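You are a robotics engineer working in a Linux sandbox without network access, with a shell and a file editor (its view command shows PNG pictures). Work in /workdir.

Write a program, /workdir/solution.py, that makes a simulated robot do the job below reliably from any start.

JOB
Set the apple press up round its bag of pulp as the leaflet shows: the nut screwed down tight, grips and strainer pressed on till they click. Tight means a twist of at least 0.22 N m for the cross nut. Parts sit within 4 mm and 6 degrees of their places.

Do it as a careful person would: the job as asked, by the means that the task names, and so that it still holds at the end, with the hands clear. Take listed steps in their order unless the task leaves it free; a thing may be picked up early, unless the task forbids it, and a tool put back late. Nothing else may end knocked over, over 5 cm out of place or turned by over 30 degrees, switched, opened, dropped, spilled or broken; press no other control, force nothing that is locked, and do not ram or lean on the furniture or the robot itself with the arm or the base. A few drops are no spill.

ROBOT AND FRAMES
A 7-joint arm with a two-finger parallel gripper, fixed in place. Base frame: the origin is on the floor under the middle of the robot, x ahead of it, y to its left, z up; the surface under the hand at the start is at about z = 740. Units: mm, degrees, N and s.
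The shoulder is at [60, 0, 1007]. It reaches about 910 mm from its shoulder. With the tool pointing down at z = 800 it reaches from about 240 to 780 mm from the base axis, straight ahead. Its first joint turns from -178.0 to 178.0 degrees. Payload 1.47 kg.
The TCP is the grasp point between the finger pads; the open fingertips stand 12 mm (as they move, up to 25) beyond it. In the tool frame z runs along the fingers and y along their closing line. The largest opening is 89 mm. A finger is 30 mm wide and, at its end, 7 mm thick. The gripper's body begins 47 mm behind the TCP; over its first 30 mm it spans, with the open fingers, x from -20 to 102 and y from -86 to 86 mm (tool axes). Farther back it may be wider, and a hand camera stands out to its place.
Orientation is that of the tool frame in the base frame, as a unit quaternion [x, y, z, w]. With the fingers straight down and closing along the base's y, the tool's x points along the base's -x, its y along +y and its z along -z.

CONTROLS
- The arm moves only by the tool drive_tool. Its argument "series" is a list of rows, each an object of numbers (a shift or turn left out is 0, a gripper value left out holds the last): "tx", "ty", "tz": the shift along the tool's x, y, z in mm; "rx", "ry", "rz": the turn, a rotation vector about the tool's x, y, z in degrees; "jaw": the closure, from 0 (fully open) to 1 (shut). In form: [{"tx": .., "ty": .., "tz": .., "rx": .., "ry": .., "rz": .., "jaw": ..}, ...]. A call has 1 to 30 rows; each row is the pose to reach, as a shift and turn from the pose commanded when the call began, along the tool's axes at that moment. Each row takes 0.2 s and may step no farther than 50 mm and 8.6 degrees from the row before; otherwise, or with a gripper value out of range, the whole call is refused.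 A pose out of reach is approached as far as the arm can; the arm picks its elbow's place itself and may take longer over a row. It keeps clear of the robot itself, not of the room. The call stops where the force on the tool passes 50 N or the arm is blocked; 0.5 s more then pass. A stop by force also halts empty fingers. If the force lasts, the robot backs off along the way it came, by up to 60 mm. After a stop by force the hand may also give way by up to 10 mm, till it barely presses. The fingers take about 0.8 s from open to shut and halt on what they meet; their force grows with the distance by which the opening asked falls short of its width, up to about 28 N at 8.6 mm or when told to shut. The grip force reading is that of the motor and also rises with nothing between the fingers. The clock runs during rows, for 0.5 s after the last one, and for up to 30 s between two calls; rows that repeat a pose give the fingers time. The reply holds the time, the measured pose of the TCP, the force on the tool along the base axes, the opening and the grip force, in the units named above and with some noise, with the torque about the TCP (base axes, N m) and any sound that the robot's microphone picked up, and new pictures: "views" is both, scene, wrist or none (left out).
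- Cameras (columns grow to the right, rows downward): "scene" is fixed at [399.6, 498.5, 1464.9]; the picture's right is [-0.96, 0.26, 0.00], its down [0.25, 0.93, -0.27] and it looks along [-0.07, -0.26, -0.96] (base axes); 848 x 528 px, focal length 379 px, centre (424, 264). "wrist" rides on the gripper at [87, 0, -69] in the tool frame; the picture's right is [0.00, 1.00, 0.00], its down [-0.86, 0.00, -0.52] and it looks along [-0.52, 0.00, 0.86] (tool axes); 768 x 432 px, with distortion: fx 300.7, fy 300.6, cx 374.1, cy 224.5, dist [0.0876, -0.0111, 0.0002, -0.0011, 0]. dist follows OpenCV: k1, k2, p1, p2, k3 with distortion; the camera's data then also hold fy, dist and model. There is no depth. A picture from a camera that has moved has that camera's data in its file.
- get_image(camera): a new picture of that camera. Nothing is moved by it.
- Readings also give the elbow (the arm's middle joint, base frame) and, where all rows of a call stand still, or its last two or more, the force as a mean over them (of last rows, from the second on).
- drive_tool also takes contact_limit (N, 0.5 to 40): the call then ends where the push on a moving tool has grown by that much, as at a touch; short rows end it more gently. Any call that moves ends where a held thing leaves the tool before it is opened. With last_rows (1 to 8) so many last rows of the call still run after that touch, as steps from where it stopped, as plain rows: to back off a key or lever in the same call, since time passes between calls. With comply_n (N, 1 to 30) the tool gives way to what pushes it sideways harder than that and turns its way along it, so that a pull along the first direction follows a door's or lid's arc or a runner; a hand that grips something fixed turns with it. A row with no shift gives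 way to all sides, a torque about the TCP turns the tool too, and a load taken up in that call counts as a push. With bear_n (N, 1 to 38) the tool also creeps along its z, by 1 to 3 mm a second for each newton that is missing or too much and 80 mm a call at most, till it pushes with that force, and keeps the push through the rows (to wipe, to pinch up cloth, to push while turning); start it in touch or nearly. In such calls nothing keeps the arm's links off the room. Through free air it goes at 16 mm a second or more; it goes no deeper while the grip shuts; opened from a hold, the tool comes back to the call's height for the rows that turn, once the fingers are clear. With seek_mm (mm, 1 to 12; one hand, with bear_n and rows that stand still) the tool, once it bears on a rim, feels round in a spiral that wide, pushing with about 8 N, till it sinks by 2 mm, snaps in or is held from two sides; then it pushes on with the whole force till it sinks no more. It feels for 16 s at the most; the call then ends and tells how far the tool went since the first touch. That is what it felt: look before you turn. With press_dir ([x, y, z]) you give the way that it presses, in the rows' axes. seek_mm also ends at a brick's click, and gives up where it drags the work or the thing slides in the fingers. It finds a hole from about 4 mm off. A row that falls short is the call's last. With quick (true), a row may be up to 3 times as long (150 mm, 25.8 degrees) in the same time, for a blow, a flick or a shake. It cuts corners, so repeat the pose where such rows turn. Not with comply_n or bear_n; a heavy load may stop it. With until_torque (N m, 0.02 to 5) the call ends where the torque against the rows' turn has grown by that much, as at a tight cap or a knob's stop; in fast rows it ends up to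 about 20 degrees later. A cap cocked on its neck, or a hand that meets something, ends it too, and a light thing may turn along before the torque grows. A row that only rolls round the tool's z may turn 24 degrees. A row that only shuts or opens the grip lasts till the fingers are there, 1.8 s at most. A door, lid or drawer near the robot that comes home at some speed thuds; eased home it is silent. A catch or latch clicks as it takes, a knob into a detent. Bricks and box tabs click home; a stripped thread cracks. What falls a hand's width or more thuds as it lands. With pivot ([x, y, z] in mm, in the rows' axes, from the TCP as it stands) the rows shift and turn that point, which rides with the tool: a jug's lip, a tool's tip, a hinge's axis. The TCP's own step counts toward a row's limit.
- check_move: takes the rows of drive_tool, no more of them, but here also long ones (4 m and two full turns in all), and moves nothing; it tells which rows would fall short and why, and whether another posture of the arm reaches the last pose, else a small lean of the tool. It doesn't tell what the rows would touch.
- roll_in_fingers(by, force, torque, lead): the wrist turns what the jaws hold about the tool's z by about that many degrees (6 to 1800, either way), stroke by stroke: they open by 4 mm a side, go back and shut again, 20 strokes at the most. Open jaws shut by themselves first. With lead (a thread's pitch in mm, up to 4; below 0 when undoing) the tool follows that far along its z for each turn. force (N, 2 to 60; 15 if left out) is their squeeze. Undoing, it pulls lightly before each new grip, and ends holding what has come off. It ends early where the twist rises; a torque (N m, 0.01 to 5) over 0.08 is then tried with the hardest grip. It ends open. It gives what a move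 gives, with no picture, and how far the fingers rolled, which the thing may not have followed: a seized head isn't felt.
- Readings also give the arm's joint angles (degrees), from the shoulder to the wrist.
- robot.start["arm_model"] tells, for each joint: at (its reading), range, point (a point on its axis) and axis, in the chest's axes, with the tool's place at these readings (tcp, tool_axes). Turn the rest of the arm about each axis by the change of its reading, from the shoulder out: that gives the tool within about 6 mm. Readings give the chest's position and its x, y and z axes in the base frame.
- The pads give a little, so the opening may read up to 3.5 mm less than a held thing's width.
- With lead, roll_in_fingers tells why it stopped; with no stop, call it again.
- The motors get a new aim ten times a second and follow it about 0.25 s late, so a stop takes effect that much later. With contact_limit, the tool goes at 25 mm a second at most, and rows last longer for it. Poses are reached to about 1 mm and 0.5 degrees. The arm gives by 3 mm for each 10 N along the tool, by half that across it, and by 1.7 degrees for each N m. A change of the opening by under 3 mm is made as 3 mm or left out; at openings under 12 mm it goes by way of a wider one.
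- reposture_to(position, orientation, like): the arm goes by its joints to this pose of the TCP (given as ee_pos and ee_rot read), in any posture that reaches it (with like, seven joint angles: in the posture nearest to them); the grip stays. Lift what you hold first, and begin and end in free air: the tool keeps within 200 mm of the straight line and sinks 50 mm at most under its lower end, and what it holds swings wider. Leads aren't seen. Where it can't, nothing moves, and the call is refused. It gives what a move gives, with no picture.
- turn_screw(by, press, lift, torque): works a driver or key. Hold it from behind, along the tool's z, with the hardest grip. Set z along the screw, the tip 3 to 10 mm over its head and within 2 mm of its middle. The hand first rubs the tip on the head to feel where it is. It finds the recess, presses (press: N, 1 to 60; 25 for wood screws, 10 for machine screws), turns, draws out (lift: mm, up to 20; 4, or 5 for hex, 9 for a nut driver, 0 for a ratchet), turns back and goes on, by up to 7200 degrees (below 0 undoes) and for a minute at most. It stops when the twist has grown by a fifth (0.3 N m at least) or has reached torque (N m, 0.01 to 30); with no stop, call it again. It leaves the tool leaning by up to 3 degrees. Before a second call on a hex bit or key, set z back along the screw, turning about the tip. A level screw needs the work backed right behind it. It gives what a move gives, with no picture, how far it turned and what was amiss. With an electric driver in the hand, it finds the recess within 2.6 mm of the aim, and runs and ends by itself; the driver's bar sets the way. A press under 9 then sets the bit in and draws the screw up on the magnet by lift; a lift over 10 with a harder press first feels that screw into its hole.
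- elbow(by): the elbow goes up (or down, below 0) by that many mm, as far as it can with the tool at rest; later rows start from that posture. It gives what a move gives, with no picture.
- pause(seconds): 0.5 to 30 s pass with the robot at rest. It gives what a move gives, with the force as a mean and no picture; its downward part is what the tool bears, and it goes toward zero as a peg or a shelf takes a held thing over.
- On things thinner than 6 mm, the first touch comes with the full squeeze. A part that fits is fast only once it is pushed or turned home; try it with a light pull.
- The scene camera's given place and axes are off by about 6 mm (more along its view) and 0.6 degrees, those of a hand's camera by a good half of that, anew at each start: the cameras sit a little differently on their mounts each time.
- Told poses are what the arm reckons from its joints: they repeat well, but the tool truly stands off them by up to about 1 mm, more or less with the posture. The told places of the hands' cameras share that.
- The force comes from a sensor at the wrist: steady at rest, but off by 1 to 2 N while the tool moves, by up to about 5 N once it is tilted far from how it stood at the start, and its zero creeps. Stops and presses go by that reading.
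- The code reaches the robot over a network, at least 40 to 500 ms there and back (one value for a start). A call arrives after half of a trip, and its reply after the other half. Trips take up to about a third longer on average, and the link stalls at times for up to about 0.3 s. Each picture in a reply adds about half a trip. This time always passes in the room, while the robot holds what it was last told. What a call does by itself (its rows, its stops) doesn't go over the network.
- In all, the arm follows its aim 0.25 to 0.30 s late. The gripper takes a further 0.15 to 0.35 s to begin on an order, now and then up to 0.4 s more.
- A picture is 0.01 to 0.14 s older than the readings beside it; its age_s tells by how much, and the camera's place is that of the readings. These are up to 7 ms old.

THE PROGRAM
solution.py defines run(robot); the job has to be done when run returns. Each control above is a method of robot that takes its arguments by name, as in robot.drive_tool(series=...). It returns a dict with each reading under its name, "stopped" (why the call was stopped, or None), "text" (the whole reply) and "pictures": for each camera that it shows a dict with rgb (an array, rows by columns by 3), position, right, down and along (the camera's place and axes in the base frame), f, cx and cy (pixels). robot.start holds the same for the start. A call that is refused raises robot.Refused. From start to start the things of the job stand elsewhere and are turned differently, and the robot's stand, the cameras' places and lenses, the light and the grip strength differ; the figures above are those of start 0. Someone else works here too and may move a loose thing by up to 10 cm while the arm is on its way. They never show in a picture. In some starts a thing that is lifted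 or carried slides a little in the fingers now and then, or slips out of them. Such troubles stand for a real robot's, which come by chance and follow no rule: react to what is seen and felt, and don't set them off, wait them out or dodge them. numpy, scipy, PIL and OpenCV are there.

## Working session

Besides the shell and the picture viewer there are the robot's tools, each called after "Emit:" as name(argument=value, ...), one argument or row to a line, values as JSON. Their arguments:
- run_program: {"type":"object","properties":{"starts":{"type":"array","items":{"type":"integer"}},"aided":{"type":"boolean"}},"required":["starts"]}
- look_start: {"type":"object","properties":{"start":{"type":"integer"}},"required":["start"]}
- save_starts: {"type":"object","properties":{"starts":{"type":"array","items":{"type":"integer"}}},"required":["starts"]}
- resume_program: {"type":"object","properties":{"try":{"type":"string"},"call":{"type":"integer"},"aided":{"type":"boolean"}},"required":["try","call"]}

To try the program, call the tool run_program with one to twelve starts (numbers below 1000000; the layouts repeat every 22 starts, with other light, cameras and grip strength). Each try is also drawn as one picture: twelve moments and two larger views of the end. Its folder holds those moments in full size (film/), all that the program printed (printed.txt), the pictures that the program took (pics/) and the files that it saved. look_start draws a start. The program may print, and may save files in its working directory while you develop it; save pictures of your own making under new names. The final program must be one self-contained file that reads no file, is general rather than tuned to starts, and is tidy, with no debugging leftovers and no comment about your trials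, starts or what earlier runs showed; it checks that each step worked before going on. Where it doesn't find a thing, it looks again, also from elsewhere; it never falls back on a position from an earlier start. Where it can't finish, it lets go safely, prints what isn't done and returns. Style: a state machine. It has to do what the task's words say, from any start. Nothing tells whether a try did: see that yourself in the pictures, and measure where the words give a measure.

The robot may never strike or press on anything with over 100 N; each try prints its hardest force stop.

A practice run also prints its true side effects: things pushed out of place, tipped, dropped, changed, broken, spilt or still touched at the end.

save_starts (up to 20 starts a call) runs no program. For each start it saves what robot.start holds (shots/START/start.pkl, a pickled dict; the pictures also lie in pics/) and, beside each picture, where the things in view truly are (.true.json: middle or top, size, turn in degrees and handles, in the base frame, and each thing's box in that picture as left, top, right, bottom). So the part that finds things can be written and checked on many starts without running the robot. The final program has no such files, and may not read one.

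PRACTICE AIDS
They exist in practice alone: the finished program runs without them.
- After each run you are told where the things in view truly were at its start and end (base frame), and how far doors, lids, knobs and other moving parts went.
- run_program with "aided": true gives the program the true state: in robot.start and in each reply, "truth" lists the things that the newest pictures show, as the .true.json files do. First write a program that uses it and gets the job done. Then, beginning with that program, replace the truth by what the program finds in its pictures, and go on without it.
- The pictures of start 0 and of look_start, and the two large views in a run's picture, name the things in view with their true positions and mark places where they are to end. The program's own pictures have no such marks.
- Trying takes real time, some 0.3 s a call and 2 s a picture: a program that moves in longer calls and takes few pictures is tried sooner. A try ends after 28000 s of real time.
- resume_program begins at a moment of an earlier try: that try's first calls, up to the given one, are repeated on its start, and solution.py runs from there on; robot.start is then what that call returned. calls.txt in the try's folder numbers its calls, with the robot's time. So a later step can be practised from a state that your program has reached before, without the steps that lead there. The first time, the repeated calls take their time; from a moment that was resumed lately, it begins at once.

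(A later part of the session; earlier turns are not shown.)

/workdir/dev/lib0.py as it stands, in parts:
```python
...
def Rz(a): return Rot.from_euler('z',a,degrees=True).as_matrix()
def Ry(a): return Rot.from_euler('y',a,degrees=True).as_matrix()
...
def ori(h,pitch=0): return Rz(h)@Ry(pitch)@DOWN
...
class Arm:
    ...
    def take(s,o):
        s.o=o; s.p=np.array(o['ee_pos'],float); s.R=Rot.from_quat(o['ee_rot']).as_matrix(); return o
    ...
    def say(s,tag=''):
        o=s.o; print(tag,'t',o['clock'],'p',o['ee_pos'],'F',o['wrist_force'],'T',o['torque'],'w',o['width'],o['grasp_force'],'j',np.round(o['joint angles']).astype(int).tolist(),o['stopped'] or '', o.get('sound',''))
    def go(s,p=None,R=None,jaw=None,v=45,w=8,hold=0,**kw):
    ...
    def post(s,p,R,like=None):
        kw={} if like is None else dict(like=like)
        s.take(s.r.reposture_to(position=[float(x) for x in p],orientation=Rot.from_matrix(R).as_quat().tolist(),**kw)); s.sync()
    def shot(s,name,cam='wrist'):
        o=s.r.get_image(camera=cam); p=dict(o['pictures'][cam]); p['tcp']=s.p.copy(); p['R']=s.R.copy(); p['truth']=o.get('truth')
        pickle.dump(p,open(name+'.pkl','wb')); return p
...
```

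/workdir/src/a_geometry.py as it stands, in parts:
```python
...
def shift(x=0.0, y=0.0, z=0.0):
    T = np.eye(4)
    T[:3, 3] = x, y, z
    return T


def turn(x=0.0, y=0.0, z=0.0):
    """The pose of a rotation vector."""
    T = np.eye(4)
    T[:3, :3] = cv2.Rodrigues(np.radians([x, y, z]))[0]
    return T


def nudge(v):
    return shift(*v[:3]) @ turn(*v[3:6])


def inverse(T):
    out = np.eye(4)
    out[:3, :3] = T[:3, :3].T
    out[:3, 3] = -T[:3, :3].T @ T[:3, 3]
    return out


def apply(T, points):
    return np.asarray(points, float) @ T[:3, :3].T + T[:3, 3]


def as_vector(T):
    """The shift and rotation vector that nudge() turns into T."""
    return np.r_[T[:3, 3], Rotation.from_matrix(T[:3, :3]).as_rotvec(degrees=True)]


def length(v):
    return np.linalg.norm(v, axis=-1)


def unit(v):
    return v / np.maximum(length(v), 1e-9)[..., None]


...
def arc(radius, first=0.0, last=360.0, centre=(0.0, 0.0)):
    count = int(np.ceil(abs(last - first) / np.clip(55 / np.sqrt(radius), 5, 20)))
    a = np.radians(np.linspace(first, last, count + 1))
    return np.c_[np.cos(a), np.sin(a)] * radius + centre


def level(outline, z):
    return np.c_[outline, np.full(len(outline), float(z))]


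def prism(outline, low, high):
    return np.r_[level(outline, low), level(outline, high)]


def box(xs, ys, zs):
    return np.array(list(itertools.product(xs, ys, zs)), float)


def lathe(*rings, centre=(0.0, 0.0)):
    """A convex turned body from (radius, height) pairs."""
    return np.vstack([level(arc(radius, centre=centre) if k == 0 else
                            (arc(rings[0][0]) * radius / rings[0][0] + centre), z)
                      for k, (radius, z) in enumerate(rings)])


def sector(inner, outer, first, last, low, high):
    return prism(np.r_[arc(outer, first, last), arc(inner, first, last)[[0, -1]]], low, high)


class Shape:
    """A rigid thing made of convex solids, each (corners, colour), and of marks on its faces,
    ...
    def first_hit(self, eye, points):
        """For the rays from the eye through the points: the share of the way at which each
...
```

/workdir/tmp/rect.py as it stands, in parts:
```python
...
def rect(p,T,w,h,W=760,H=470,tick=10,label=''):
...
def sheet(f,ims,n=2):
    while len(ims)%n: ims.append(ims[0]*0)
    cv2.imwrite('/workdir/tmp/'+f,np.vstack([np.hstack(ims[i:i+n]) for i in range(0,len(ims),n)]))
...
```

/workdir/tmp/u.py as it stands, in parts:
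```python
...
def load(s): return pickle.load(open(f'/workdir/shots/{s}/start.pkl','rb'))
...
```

View /workdir/tmp/a.png

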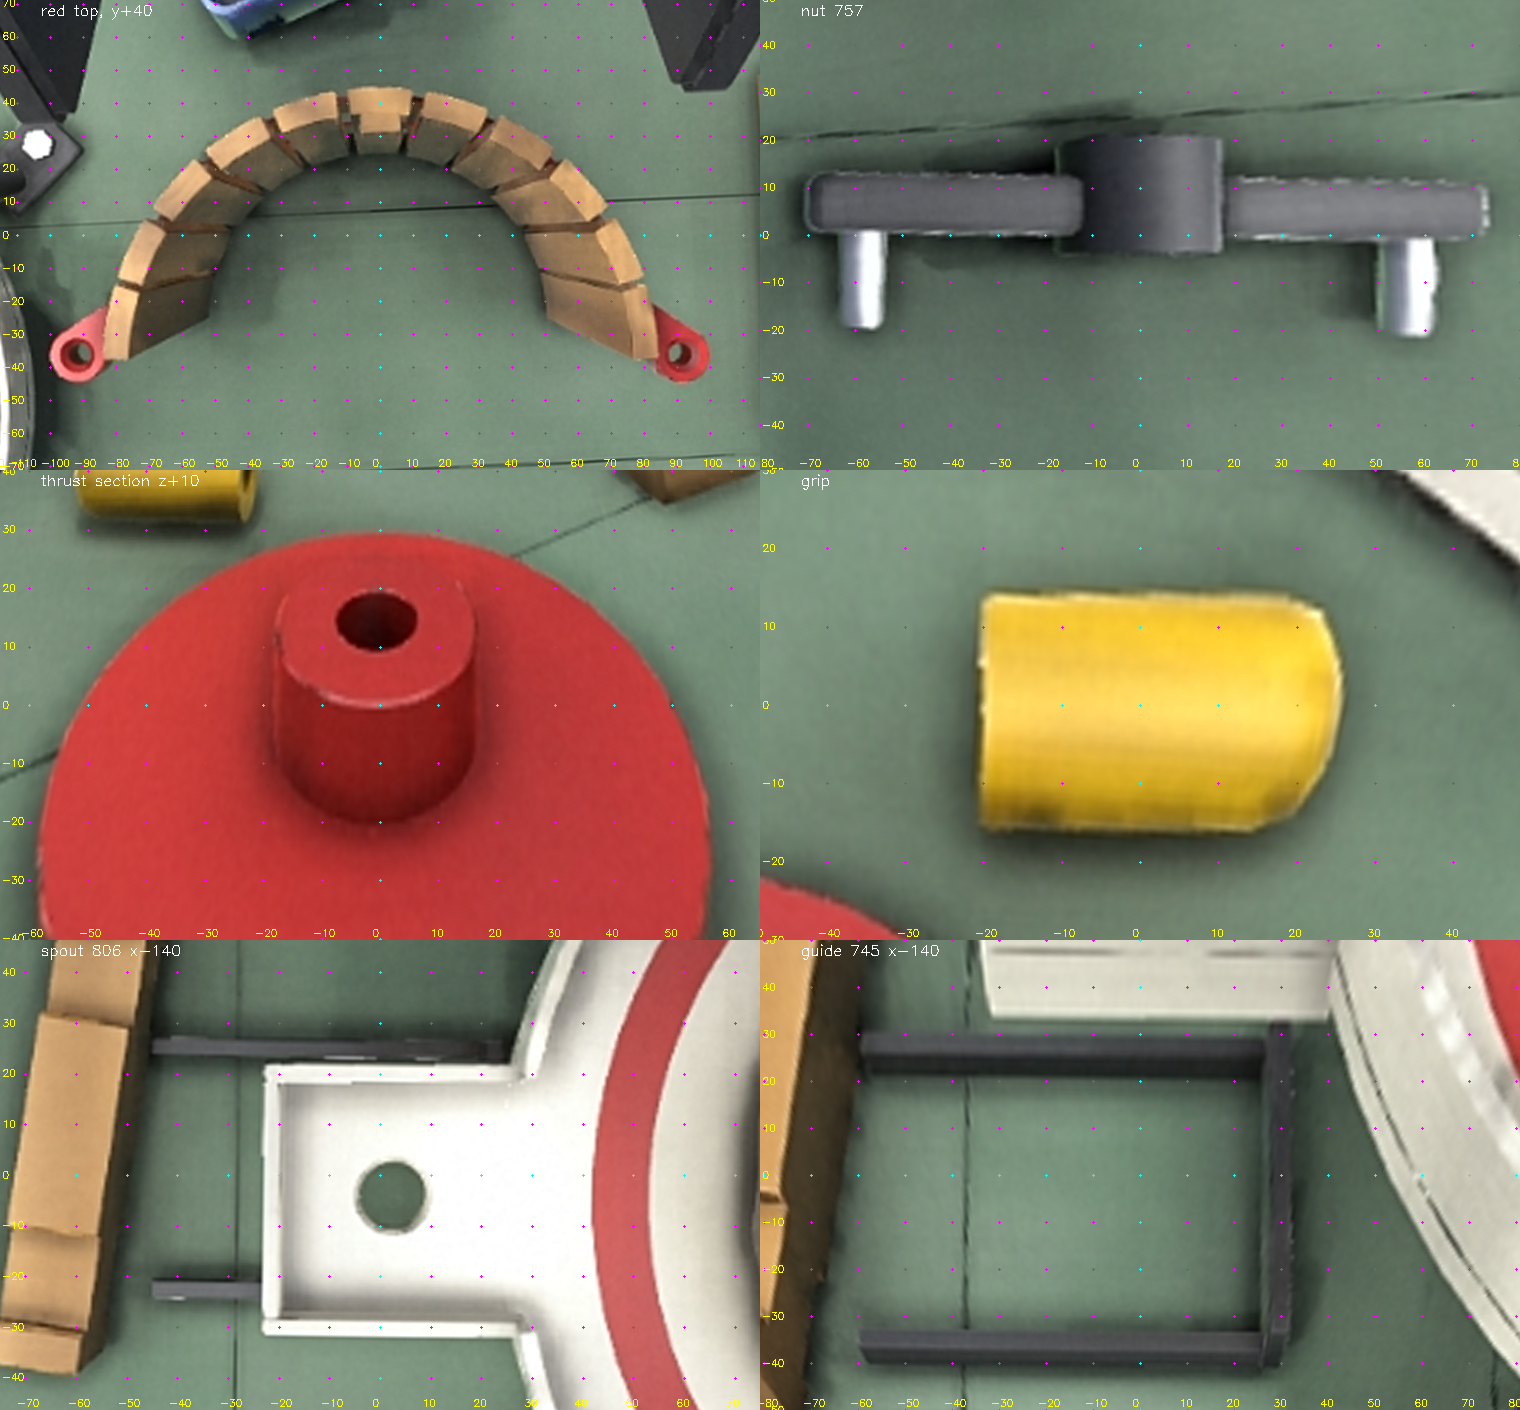

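```bash
cd /workdir; cat > src/c_pictures.py <<'E'


# ---------------------------------------------------------------- pictures

class Camera:
    """What is known of how a camera truly sits, as a correction to its told pose."""

    def __init__(self):
        self.mount = np.eye(4)


class Picture:
    def __init__(self, data, camera, tool=None, opening=89.0):
        self.rgb = np.asarray(data["rgb"], np.float32)
        self.camera, self.tool, self.opening = camera, tool, opening
        self.told = np.eye(4)
        self.told[:3] = np.c_[data["right"], data["down"], data["along"], data["position"]]
        self.focal = np.array([data["f"], data.get("fy", data["f"])])
        self.centre = np.array([data["cx"], data["cy"]])
        self.lens = np.array(data.get("dist", np.zeros(5)), float)
        self.size = np.array(self.rgb.shape[1::-1])

    @property
    def pose(self):
        return self.told @ self.camera.mount

    def pixels(self, local):
        """Where points of the camera's frame show; far outside for those that can't."""
        depth = np.maximum(local[..., 2], 1.0)
        x, y = local[..., 0] / depth, local[..., 1] / depth
        k1, k2, p1, p2, k3 = self.lens
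        r2 = np.minimum(x * x + y * y, 4.0)
        grow = 1 + r2 * (k1 + r2 * (k2 + r2 * k3))
        near = r2 < 4.0
        bent = np.stack([x * grow + near * (2 * p1 * x * y + p2 * (r2 + 2 * x * x)),
                         y * grow + near * (p1 * (r2 + 2 * y * y) + 2 * p2 * x * y)], -1)
        return bent * self.focal + self.centre

    def project(self, points):
        return self.pixels(apply(inverse(self.pose), points))

    def holds(self, pixels, margin=2):
        return ((pixels >= margin) & (pixels <= self.size - 1 - margin)).all(-1)

    def rays(self, pixels):
        matrix = np.array([[self.focal[0], 0, self.centre[0]], [0, self.focal[1], self.centre[1]], [0, 0, 1]])
        flat = cv2.undistortPoints(np.asarray(pixels, float).reshape(-1, 1, 2), matrix, self.lens)
        return level(flat.reshape(-1, 2), 1) @ self.pose[:3, :3].T

    def on_level(self, pixels, z):
        rays, eye = self.rays(pixels), self.pose[:3, 3]
        return eye + rays * ((z - eye[2]) / np.minimum(rays[:, 2], -1e-3))[:, None]


def sample(image, pixels):
    """The image's values at a two-dimensional array of pixel places."""
    return cv2.remap(image, np.ascontiguousarray(pixels, np.float32), None, cv2.INTER_LINEAR,
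                     borderMode=cv2.BORDER_REPLICATE)


def visible_edges(picture, shape, pose, screens=()):
    """The shape's edge samples that the picture can show past the screens, each (shape, pose):
    their indices, pixels, outward normals in the picture, and which of them are outlines."""
    eye = picture.pose[:3, 3]
    local_eye = apply(inverse(pose), eye)
    facing = np.einsum("nkj,nj->nk", shape.normals, unit(local_eye - shape.points))
    outline = (facing.min(1) <= 0) & (facing.max(1) > 0)
    index = np.flatnonzero(outline | shape.sharp & (facing.min(1) > 0.2))
    index = index[picture.holds(picture.project(apply(pose, shape.points[index])), 4)]
    for screen, place in [(shape, pose), *screens]:
        lifted = shape.points[index] + 0.3 * unit(shape.normals[index].sum(1))
        back = inverse(place)
        origin, targets = apply(back, eye), apply(back @ pose, lifted)
        near = length(np.cross(unit(targets - origin), screen.middle - origin)) < screen.radius
        if near.any():
            near[near] = screen.first_hit(origin, targets[near])[0] < 1
            index = index[~near]
    points = shape.points[index]
    pixels = picture.project(apply(pose, points))
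    along = unit(picture.project(apply(pose, points + 0.5 * shape.tangents[index])) - pixels)
    normals = along[:, ::-1] * [1, -1]
    outward = np.cross(shape.tangents[index], points - local_eye)
    outward *= np.sign((outward * shape.normals[index].sum(1)).sum(1))[:, None]
    moved = picture.project(apply(pose, points + 0.5 * unit(outward))) - pixels
    normals[(normals * moved).sum(1) < 0] *= -1
    return index, pixels, normals, outline[index]


def profiles(image, pixels, normals, offsets):
    """The image along each normal, smoothed a little along the edge."""
    line = pixels[:, None] + normals[:, None] * offsets[None, :, None]
    side = (normals[:, ::-1] * [1, -1])[:, None]
    return sum(sample(image, line + k * side) for k in (-1, 0, 1)) / 3


def best_peaks(strength, offsets, reach, floor):
    """Per row, the offset of the peak that is strongest for its distance, and whether there is one."""
    middle = strength[:, 1:-1]
    peak = (middle >= strength[:, :-2]) & (middle > strength[:, 2:]) & (middle > floor)
    merit = peak * np.sqrt(np.abs(middle)) * np.exp(-(offsets[1:-1] / reach) ** 2)
    k, rows = merit.argmax(1) + 1, np.arange(len(strength))
    before, at, after = strength[rows, k - 1], strength[rows, k], strength[rows, k + 1]
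    fine = 0.5 * (after - before) / np.maximum(2 * at - before - after, 1e-6)
    return offsets[k] + np.clip(fine, -0.5, 0.5) * (offsets[1] - offsets[0]), peak.any(1)


def contrast_edges(picture, pixels, normals, reach):
    """How far along each normal the picture has an edge."""
    offsets = np.arange(-reach - 1.0, reach + 1.01, 0.5)
    values = profiles(picture.rgb, pixels, normals, offsets)
    strength = length(values[:, 3:] - values[:, :-3])
    return best_peaks(strength, (offsets[3:] + offsets[:-3]) / 2, reach, 14.0)
E
cat > tmp/dims.py <<'E'
import sys,pickle,glob,os
exec(open('/workdir/src/a_geometry.py').read()+open('/workdir/src/c_pictures.py').read())
CAM=Camera(); CAM.mount=nudge([1.61,2.02,1.1,0.47,0.08,0.63])
P={os.path.basename(f)[:-4]:pickle.load(open(f,'rb')) for f in glob.glob('/workdir/runs/006_start4/*.pkl')+glob.glob('/workdir/runs/005_start4/press*.pkl')}
def mk(p):
    T=np.eye(4);T[:3,:3]=p['R'];T[:3,3]=p['tcp'];return Picture(p,CAM,T)
P={k:mk(p) for k,p in P.items()}
FING=Shape([(box((-18,18),(s*43,s*62),(-60,15)),0) for s in(1,-1)]+[(box((-22,22),(s*43,s*90),(-80,-25)),0) for s in(1,-1)],step=100)
UP=np.array([0,0,1.])
def ring(r,z,c=(0,0),a=0,b=360): return (level(arc(r,a,b,c),z),UP)
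def block(d):
    S=[(box((-60,60),(-11,11),(d['nb'],24-d['nt'])),0),(box((-d['m'],d['m']),(-11,11),(0,24)),0)]
    for s in(1,-1): S.append((np.r_[box((s*d['e'],s*60),(-11,11),(2,22)),box((s*d['e2'],s*60),(-11,11),(0,24))],0))
    return Shape(S)
def half(d):
    a=np.degrees(np.arccos(d['x0']/d['R']));b=np.degrees(np.arcsin(d['nw']/d['R']));S=[];bx=(d['b']-11,d['b']+11)
    for s in(1,-1):
        S.append((prism(np.r_[arc(d['R'],s*b,s*a),[[d['x0'],s*d['nw0']]]],0,d['t']),0))
        S.append((np.r_[box(bx,(s*49.5,s*d['L']),(d['t'],34)),box(bx,(s*51,s*d['L']),(d['t'],36))],0))
    S+=[(box((d['n0'],d['n1']),(-9,9),(0,d['t'])),0),(box(bx,(-d['L'],d['L']),(d['t'],d['nz'])),0),(box(bx,(-d['m'],d['m']),(d['t'],36)),0)]
    return Shape(S)
def basket(d):
    S=[(sector(d['ri'],d['ro'],k*d['p']-d['h'],k*d['p']+d['h'],0,105),0) for k in range(-5,6)]
    S.append((box((d['rib'],80),(-d['rw'],d['rw']),(0,105)),0));M=[]
    for z in (('z0','z1'),('z2','z3')):
        S+=[(sector(84,86,a,a+17.6,d[z[0]],d[z[1]]),1) for a in np.arange(10)*17.6-88]
    for s in(1,-1):
        S.append((prism(np.r_[arc(8,centre=(0,s*100))],d['l0'],d['l1']),1)); S.append((prism(np.array([[4,s*85],[22,s*83],[6.5,s*104.5],[4,s*100]]),d['l0'],d['l1']),1))
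    return Shape(S,M,4)
def press(d):
    S=[(lathe((d['R'],d['z0']),(d['R'],d['zf'])),0),(lathe((d['rs'],880),(d['rs'],d['zs'])),0),(lathe((d['rb'],800),(d['rb'],d['zb'])),0)]
    S+=[(sector(d['Ri'],d['R'],a,a+334/20,d['z0'],d['z1']),0) for a in np.arange(20)*334/20-167]
    S+=[(box((d['sx'],-110),(-d['sw'],d['sw']),(d['z0'],d['zf'])),0),(box((d['sx'],d['sx']+3),(-d['sw'],d['sw']),(d['z0'],d['z1'])),0)]
    M=[ring(d['hr'],d['zf'],(d['hx'],0))]
    for s in(1,-1):
        S.append((box((d['sx'],-112),(s*d['sw']-s*3,s*d['sw']),(d['z0'],d['z1'])),0))
        S.append((lathe((d['kr'],800),(d['kr'],d['kz']),centre=(0,s*100)),0)); M.append(ring(d['kh'],d['kz'],(0,s*100)))
        S.append((box((d['g0'],d['g1']+4),(s*d['gi'],s*d['go']),(740,d['gz'])),0))
        l=np.r_[arc(d['a0'],-d['aa'],d['aa']),arc(d['a1'],d['aa'],-d['aa'])];M.append((level(s*np.r_[l,l[:1]],d['zf']),UP))
    S.append((box((d['g1'],d['g1']+4),(-d['go'],d['go']),(740,d['gz'])),0))
    return Shape([(c-[0,0,740],k) for c,k in S],[(l-[0,0,740],n) for l,n in M],5)
def thrust(d): return Shape([(lathe((d['R'],0),(d['R'],d['t'])),0),(lathe((d['r'],0),(d['r'],26)),0)],[ring(d['h'],26)])
def nut(d):
    S=[(lathe((15,0),(15,d['h'])),0),(box((-d['L'],d['L']),(-d['w'],d['w']),(d['b0'],d['b1'])),0)]+[(lathe((d['r'],18),(d['r'],40),centre=(s*d['px'],0)),0) for s in(1,-1)]
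    return Shape(S,[ring(d['hr'],d['h'])])
def dish(d):
    def rr(a,b,r,z): return level(np.vstack([arc(r,90*k,90*k+90,(sx*(a-r),sy*(b-r))) for k,(sx,sy) in enumerate(((1,1),(-1,1),(-1,-1),(1,-1)))]),z)
    l=rr(d['a']-d['w'],d['b']-d['w'],d['r']-3,44)
    return Shape([(np.r_[rr(d['a'],d['b'],d['r'],44),rr(d['a0'],d['b0'],d['r'],0)],0)],[(np.r_[l,l[:1]],UP)])
def rack(d): return Shape([(box((-d['a'],d['a']),(-d['b'],d['b']),(0,d['h'])),0)])
def pin(d): return Shape([(lathe((d['r'],40),(d['r'],80)),0),(lathe((d['r1'],d['z1']),(d['r1'],98)),0),(lathe((d['r2'],d['z2']),(d['r2'],100.5),(d['r2']-1.5,102)),0)],step=2)
def strainer(d): return Shape([(lathe((d['r'],d['z0']),(d['r'],d['z1']),(8,41)),0)],step=2)
def grip(d): return Shape([(lathe((d['r'],0),(d['r'],d['z0']),(d['r1'],41),(d['r2'],44)),0)],step=2)
def at(x,y,yaw,z=740): return shift(x,y,z)@turn(z=yaw)
def V(*pre): return [k for k in sorted(P) if k.startswith(pre)]
O=[('block',block,dict(nb=3,nt=3,m=26,e=49,e2=51),at(324,-611,-68),V('block')),
('half',half,dict(x0=1,R=74.6,nw=7.5,nw0=7.3,t=12,b=38,L=55,n0=8,n1=69.5,nz=33,m=26),at(401.5,-324.5,-.4),V('half')),
('red',basket,dict(ri=76.5,ro=84.5,p=16.36,h=6.6,rib=71.5,rw=6,z0=15,z1=30,z2=70,z3=85,l0=73,l1=85),at(474.3,138.6,177.1),V('red','dish','nut')),
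('green',basket,dict(ri=76.5,ro=84.5,p=16.36,h=6.6,rib=71.5,rw=6,z0=15,z1=30,z2=70,z3=85,l0=60,l1=72),at(662,141,-71)@shift(-39),V('green','red3','press0','press1')),
('press',press,dict(R=116,Ri=113,z0=799,zf=805,z1=817,rs=5,zs=1020,rb=66,zb=882,sx=-162,sw=25,hr=7,hx=-138,kr=8,kz=827,kh=4.5,g0=-200,g1=-114,gi=29,go=33,gz=746,a0=92,a1=103,aa=58),at(484.4,-100.5,1.5),V('press','spout','red3')),
('thrust',thrust,dict(R=52,t=6,r=15,h=6),at(509,-507,0),V('thrust')),
('nut',nut,dict(h=22,L=70,w=7,b0=8,b1=20,r=4.5,px=58,hr=5),at(280,297,-94,755)@turn(x=90)@shift(z=-20),V('nut')),
('dish',dish,dict(a=50,b=28,r=10,w=3,a0=49,b0=27),at(304,116,112),V('dish')),
('rack',rack,dict(a=80,b=18,h=42),at(450.5,332.5,-.5),V('rack')),
('pin',pin,dict(r=3,r1=8,z1=78,r2=9.5,z2=96),at(449,333,0,744),V('rack')),
('strainer',strainer,dict(r=14,z0=12,z1=38),at(395,333,0,771),V('rack')),
('grip',grip,dict(r=12,z0=37,r1=10,r2=4),at(599,-518,-57,752)@turn(y=90)@shift(z=-22),V('grip','thrust'))]
O=[list(o) for o in O]
def match(sh,T,views,reach):
    out=[]
    for v in views:
        p=P[v];i,px,n,ol=visible_edges(p,sh,T,[(FING,p.tool)])
        if len(i)<5: continue
        off,ok=contrast_edges(p,px,n,reach); out.append((p,i[ok],(px+n*off[:,None])[ok],n[ok]))
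    return out
def res(pts,T,ms): return np.concatenate([((p.project(apply(T,pts[i]))-q)*n).sum(1) for p,i,q,n in ms])
def mv(T,v): return shift(*T[:3,3])@nudge(v)@shift(*-T[:3,3])@T
if __name__=='__main__':
  from scipy.spatial import cKDTree
  for reach in (5,4,3,3,2,2,1.5):
    Js=[];rs=[];Jm=[];info=[]
    for name,fn,d,T,views in O:
        sh=fn(d);ms=match(sh,T,views,reach);r=res(sh.points,T,ms);J=[]
        dof=[0,1,5]+([3,4] if name=='pin' else [])
        for k in dof: J.append((res(sh.points,mv(T,np.eye(6)[k]*.01),ms)-r)/.01)
        for k in d:
            s2=fn({**d,k:d[k]+.02});dist,j=cKDTree(np.c_[s2.points,s2.normals.sum(1)]).query(np.c_[sh.points,sh.normals.sum(1)])
            J.append((res(np.where(dist[:,None]<.2,s2.points[j],sh.points),T,ms)-r)/.02)
        m0=CAM.mount;K=[]
        for k in range(6): CAM.mount=m0@nudge(np.eye(6)[k]*.01);K.append((res(sh.points,T,ms)-r)/.01)
        CAM.mount=m0;Js.append(np.array(J).T);rs.append(r);Jm.append(np.array(K).T);info.append(dof)
    from scipy.linalg import block_diag
    J=np.c_[np.vstack(Jm),block_diag(*Js)];r=np.concatenate(rs);x=np.zeros(J.shape[1])
    for it in range(5):
        w=1/(1+((r+J@x)/(.25*reach))**2);x=-np.linalg.solve(J.T@(J*w[:,None])+np.eye(len(x))*1,J.T@(w*r))
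    CAM.mount=CAM.mount@nudge(x[:6]);k=6
    for o,dof in zip(O,info):
        v=np.zeros(6);v[dof]=x[k:k+len(dof)];k+=len(dof);o[3]=mv(o[3],v)
        for key in o[2]: o[2][key]+=x[k];k+=1
    print(reach,as_vector(CAM.mount).round(2),[round(float(np.median(np.abs(r))),2) for r in rs])
  for name,fn,d,T,v in O: print(name,as_vector(T).round(1),' '.join(f'{k}={x:.1f}' for k,x in d.items()))
  pickle.dump(([(o[2],o[3]) for o in O],CAM.mount),open('/workdir/tmp/dims.pkl','wb'))
E
time python3 tmp/dims.py
```

```text
5 [1.6  2.   1.24 0.36 0.18 0.38] [2.14, 0.72, 1.28, 1.68, 1.57, 1.35, 1.01, 1.69, 0.54, 0.91, 1.32, 2.08]
4 [1.43 1.71 1.27 0.26 0.24 0.29] [0.23, 0.34, 0.71, 0.83, 0.95, 0.3, 0.47, 0.68, 0.24, 0.33, 0.51, 0.97]
3 [1.35 1.57 1.33 0.22 0.27 0.27] [0.23, 0.35, 0.56, 0.56, 0.65, 0.28, 0.41, 0.42, 0.24, 0.3, 0.39, 0.22]
3 [1.32 1.54 1.36 0.21 0.27 0.26] [0.24, 0.35, 0.51, 0.45, 0.59, 0.29, 0.4, 0.36, 0.25, 0.25, 0.38, 0.19]
2 [1.34 1.52 1.4  0.21 0.27 0.26] [0.24, 0.34, 0.45, 0.37, 0.5, 0.29, 0.39, 0.33, 0.24, 0.24, 0.39, 0.19]
2 [1.35 1.51 1.41 0.2  0.27 0.26] [0.24, 0.34, 0.44, 0.36, 0.5, 0.29, 0.38, 0.32, 0.23, 0.22, 0.45, 0.19]
1.5 [1.36 1.48 1.43 0.2  0.26 0.26] [0.23, 0.33, 0.4, 0.34, 0.46, 0.29, 0.35, 0.31, 0.23, 0.2, 0.39, 0.19]
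block [ 323.5 -612.4  740.     0.     0.   -67.7] nb=4.0 nt=4.2 m=25.2 e=49.4 e2=50.8
half [ 4.015e+02 -3.247e+02  7.400e+02  0.000e+00  0.000e+00 -2.000e-01] x0=1.0 R=74.4 nw=7.9 nw0=7.7 t=13.3 b=37.9 L=54.8 n0=7.4 n1=69.1 nz=31.5 m=25.3
red [473.9 138.3 740.    0.    0.  177.5] ri=76.8 ro=84.1 p=16.2 h=6.7 rib=71.8 rw=7.8 z0=14.4 z1=36.4 z2=65.2 z3=87.2 l0=77.2 l1=86.8
green [649.5 175.7 740.    0.    0.  -70.8] ri=76.4 ro=83.8 p=16.3 h=6.7 rib=70.2 rw=6.8 z0=16.6 z1=42.2 z2=66.8 z3=91.9 l0=66.7 l1=75.6
press [ 4.851e+02 -1.025e+02  7.400e+02  0.000e+00  0.000e+00  3.000e-01] R=117.1 Ri=117.2 z0=802.7 zf=808.8 z1=820.7 rs=5.7 zs=1020.2 rb=68.8 zb=885.4 sx=-161.9 sw=25.2 hr=6.6 hx=-138.6 kr=8.6 kz=828.0 kh=5.3 g0=-200.3 g1=-112.6 gi=29.6 go=33.8 gz=744.7 a0=89.2 a1=100.2 aa=60.0
thrust [ 508.1 -507.9  740.     0.     0.    -0. ] R=51.8 t=7.6 r=16.7 h=6.9
nut [300.5 295.2 755.   67.1 -72.5 -72.5] h=23.9 L=68.7 w=7.1 b0=8.5 b1=20.0 r=4.8 px=57.8 hr=6.1
dish [303.8 114.2 740.    0.    0.  112.4] a=49.9 b=28.0 r=10.3 w=2.8 a0=49.1 b0=29.0
rack [ 4.507e+02  3.322e+02  7.400e+02  0.000e+00  0.000e+00 -1.000e-01] a=80.0 b=18.0 h=43.4
pin [ 4.507e+02  3.319e+02  7.440e+02 -6.000e-01 -1.600e+00 -1.000e-01] r=3.2 r1=7.9 z1=79.1 r2=9.3 z2=95.8
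strainer [ 3.959e+02  3.321e+02  7.710e+02  0.000e+00  0.000e+00 -1.000e-01] r=13.6 z0=11.4 z1=36.1
grip [ 587.  -501.5  752.    44.2   81.9  -44.2] r=12.1 z0=36.1 r1=10.5 r2=6.0
real	1m5.591s
user	1m16.452s
sys	0m1.072s
```

```bash
cd /workdir/tmp; cat > ov.py <<'E'
from dims import *
D,CAM.mount=pickle.load(open('dims.pkl','rb'))
S={o[0]:(o[1](d),T) for o,(d,T) in zip(O,D)}
def ov(v,names,x0=184,y0=90,s=2):
    p=P[v];w,h=768//s,480//s
    im=cv2.resize(p.rgb[y0:y0+h,x0:x0+w,::-1].astype(np.uint8),None,fx=s,fy=s,interpolation=cv2.INTER_CUBIC)
    for n in names.split():
        i,px,_,_=visible_edges(p,*S[n],[(FING,p.tool)])
        for q in ((px-(x0,y0)+.5)*s-.5): cv2.circle(im,tuple(np.round(q*16).astype(int)),12,(255,0,255),-1,cv2.LINE_AA,4)
    return im
ims=[ov('press3','press',184,70),ov('spout1','press',184,70),ov('green2','green',250,130,3),ov('nut2','nut',270,160,4)]
cv2.imwrite('a.png',np.vstack([np.hstack(ims[i:i+2]) for i in (0,2)]))
E
python3 ov.py
```

```text
(no output)
```

View /workdir/tmp/a.png

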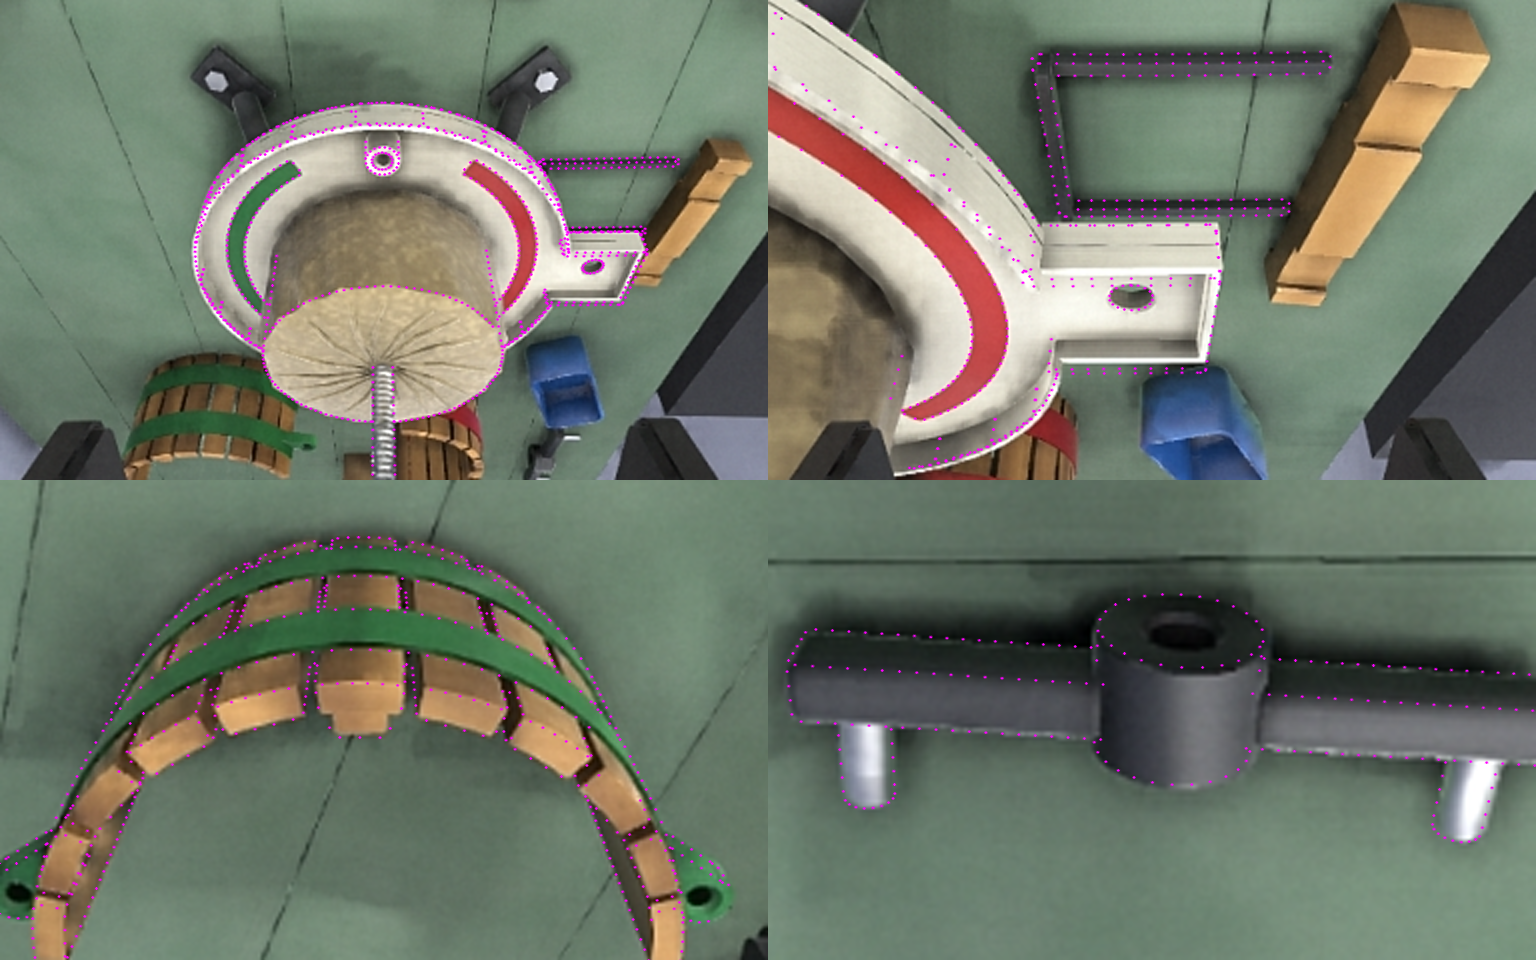

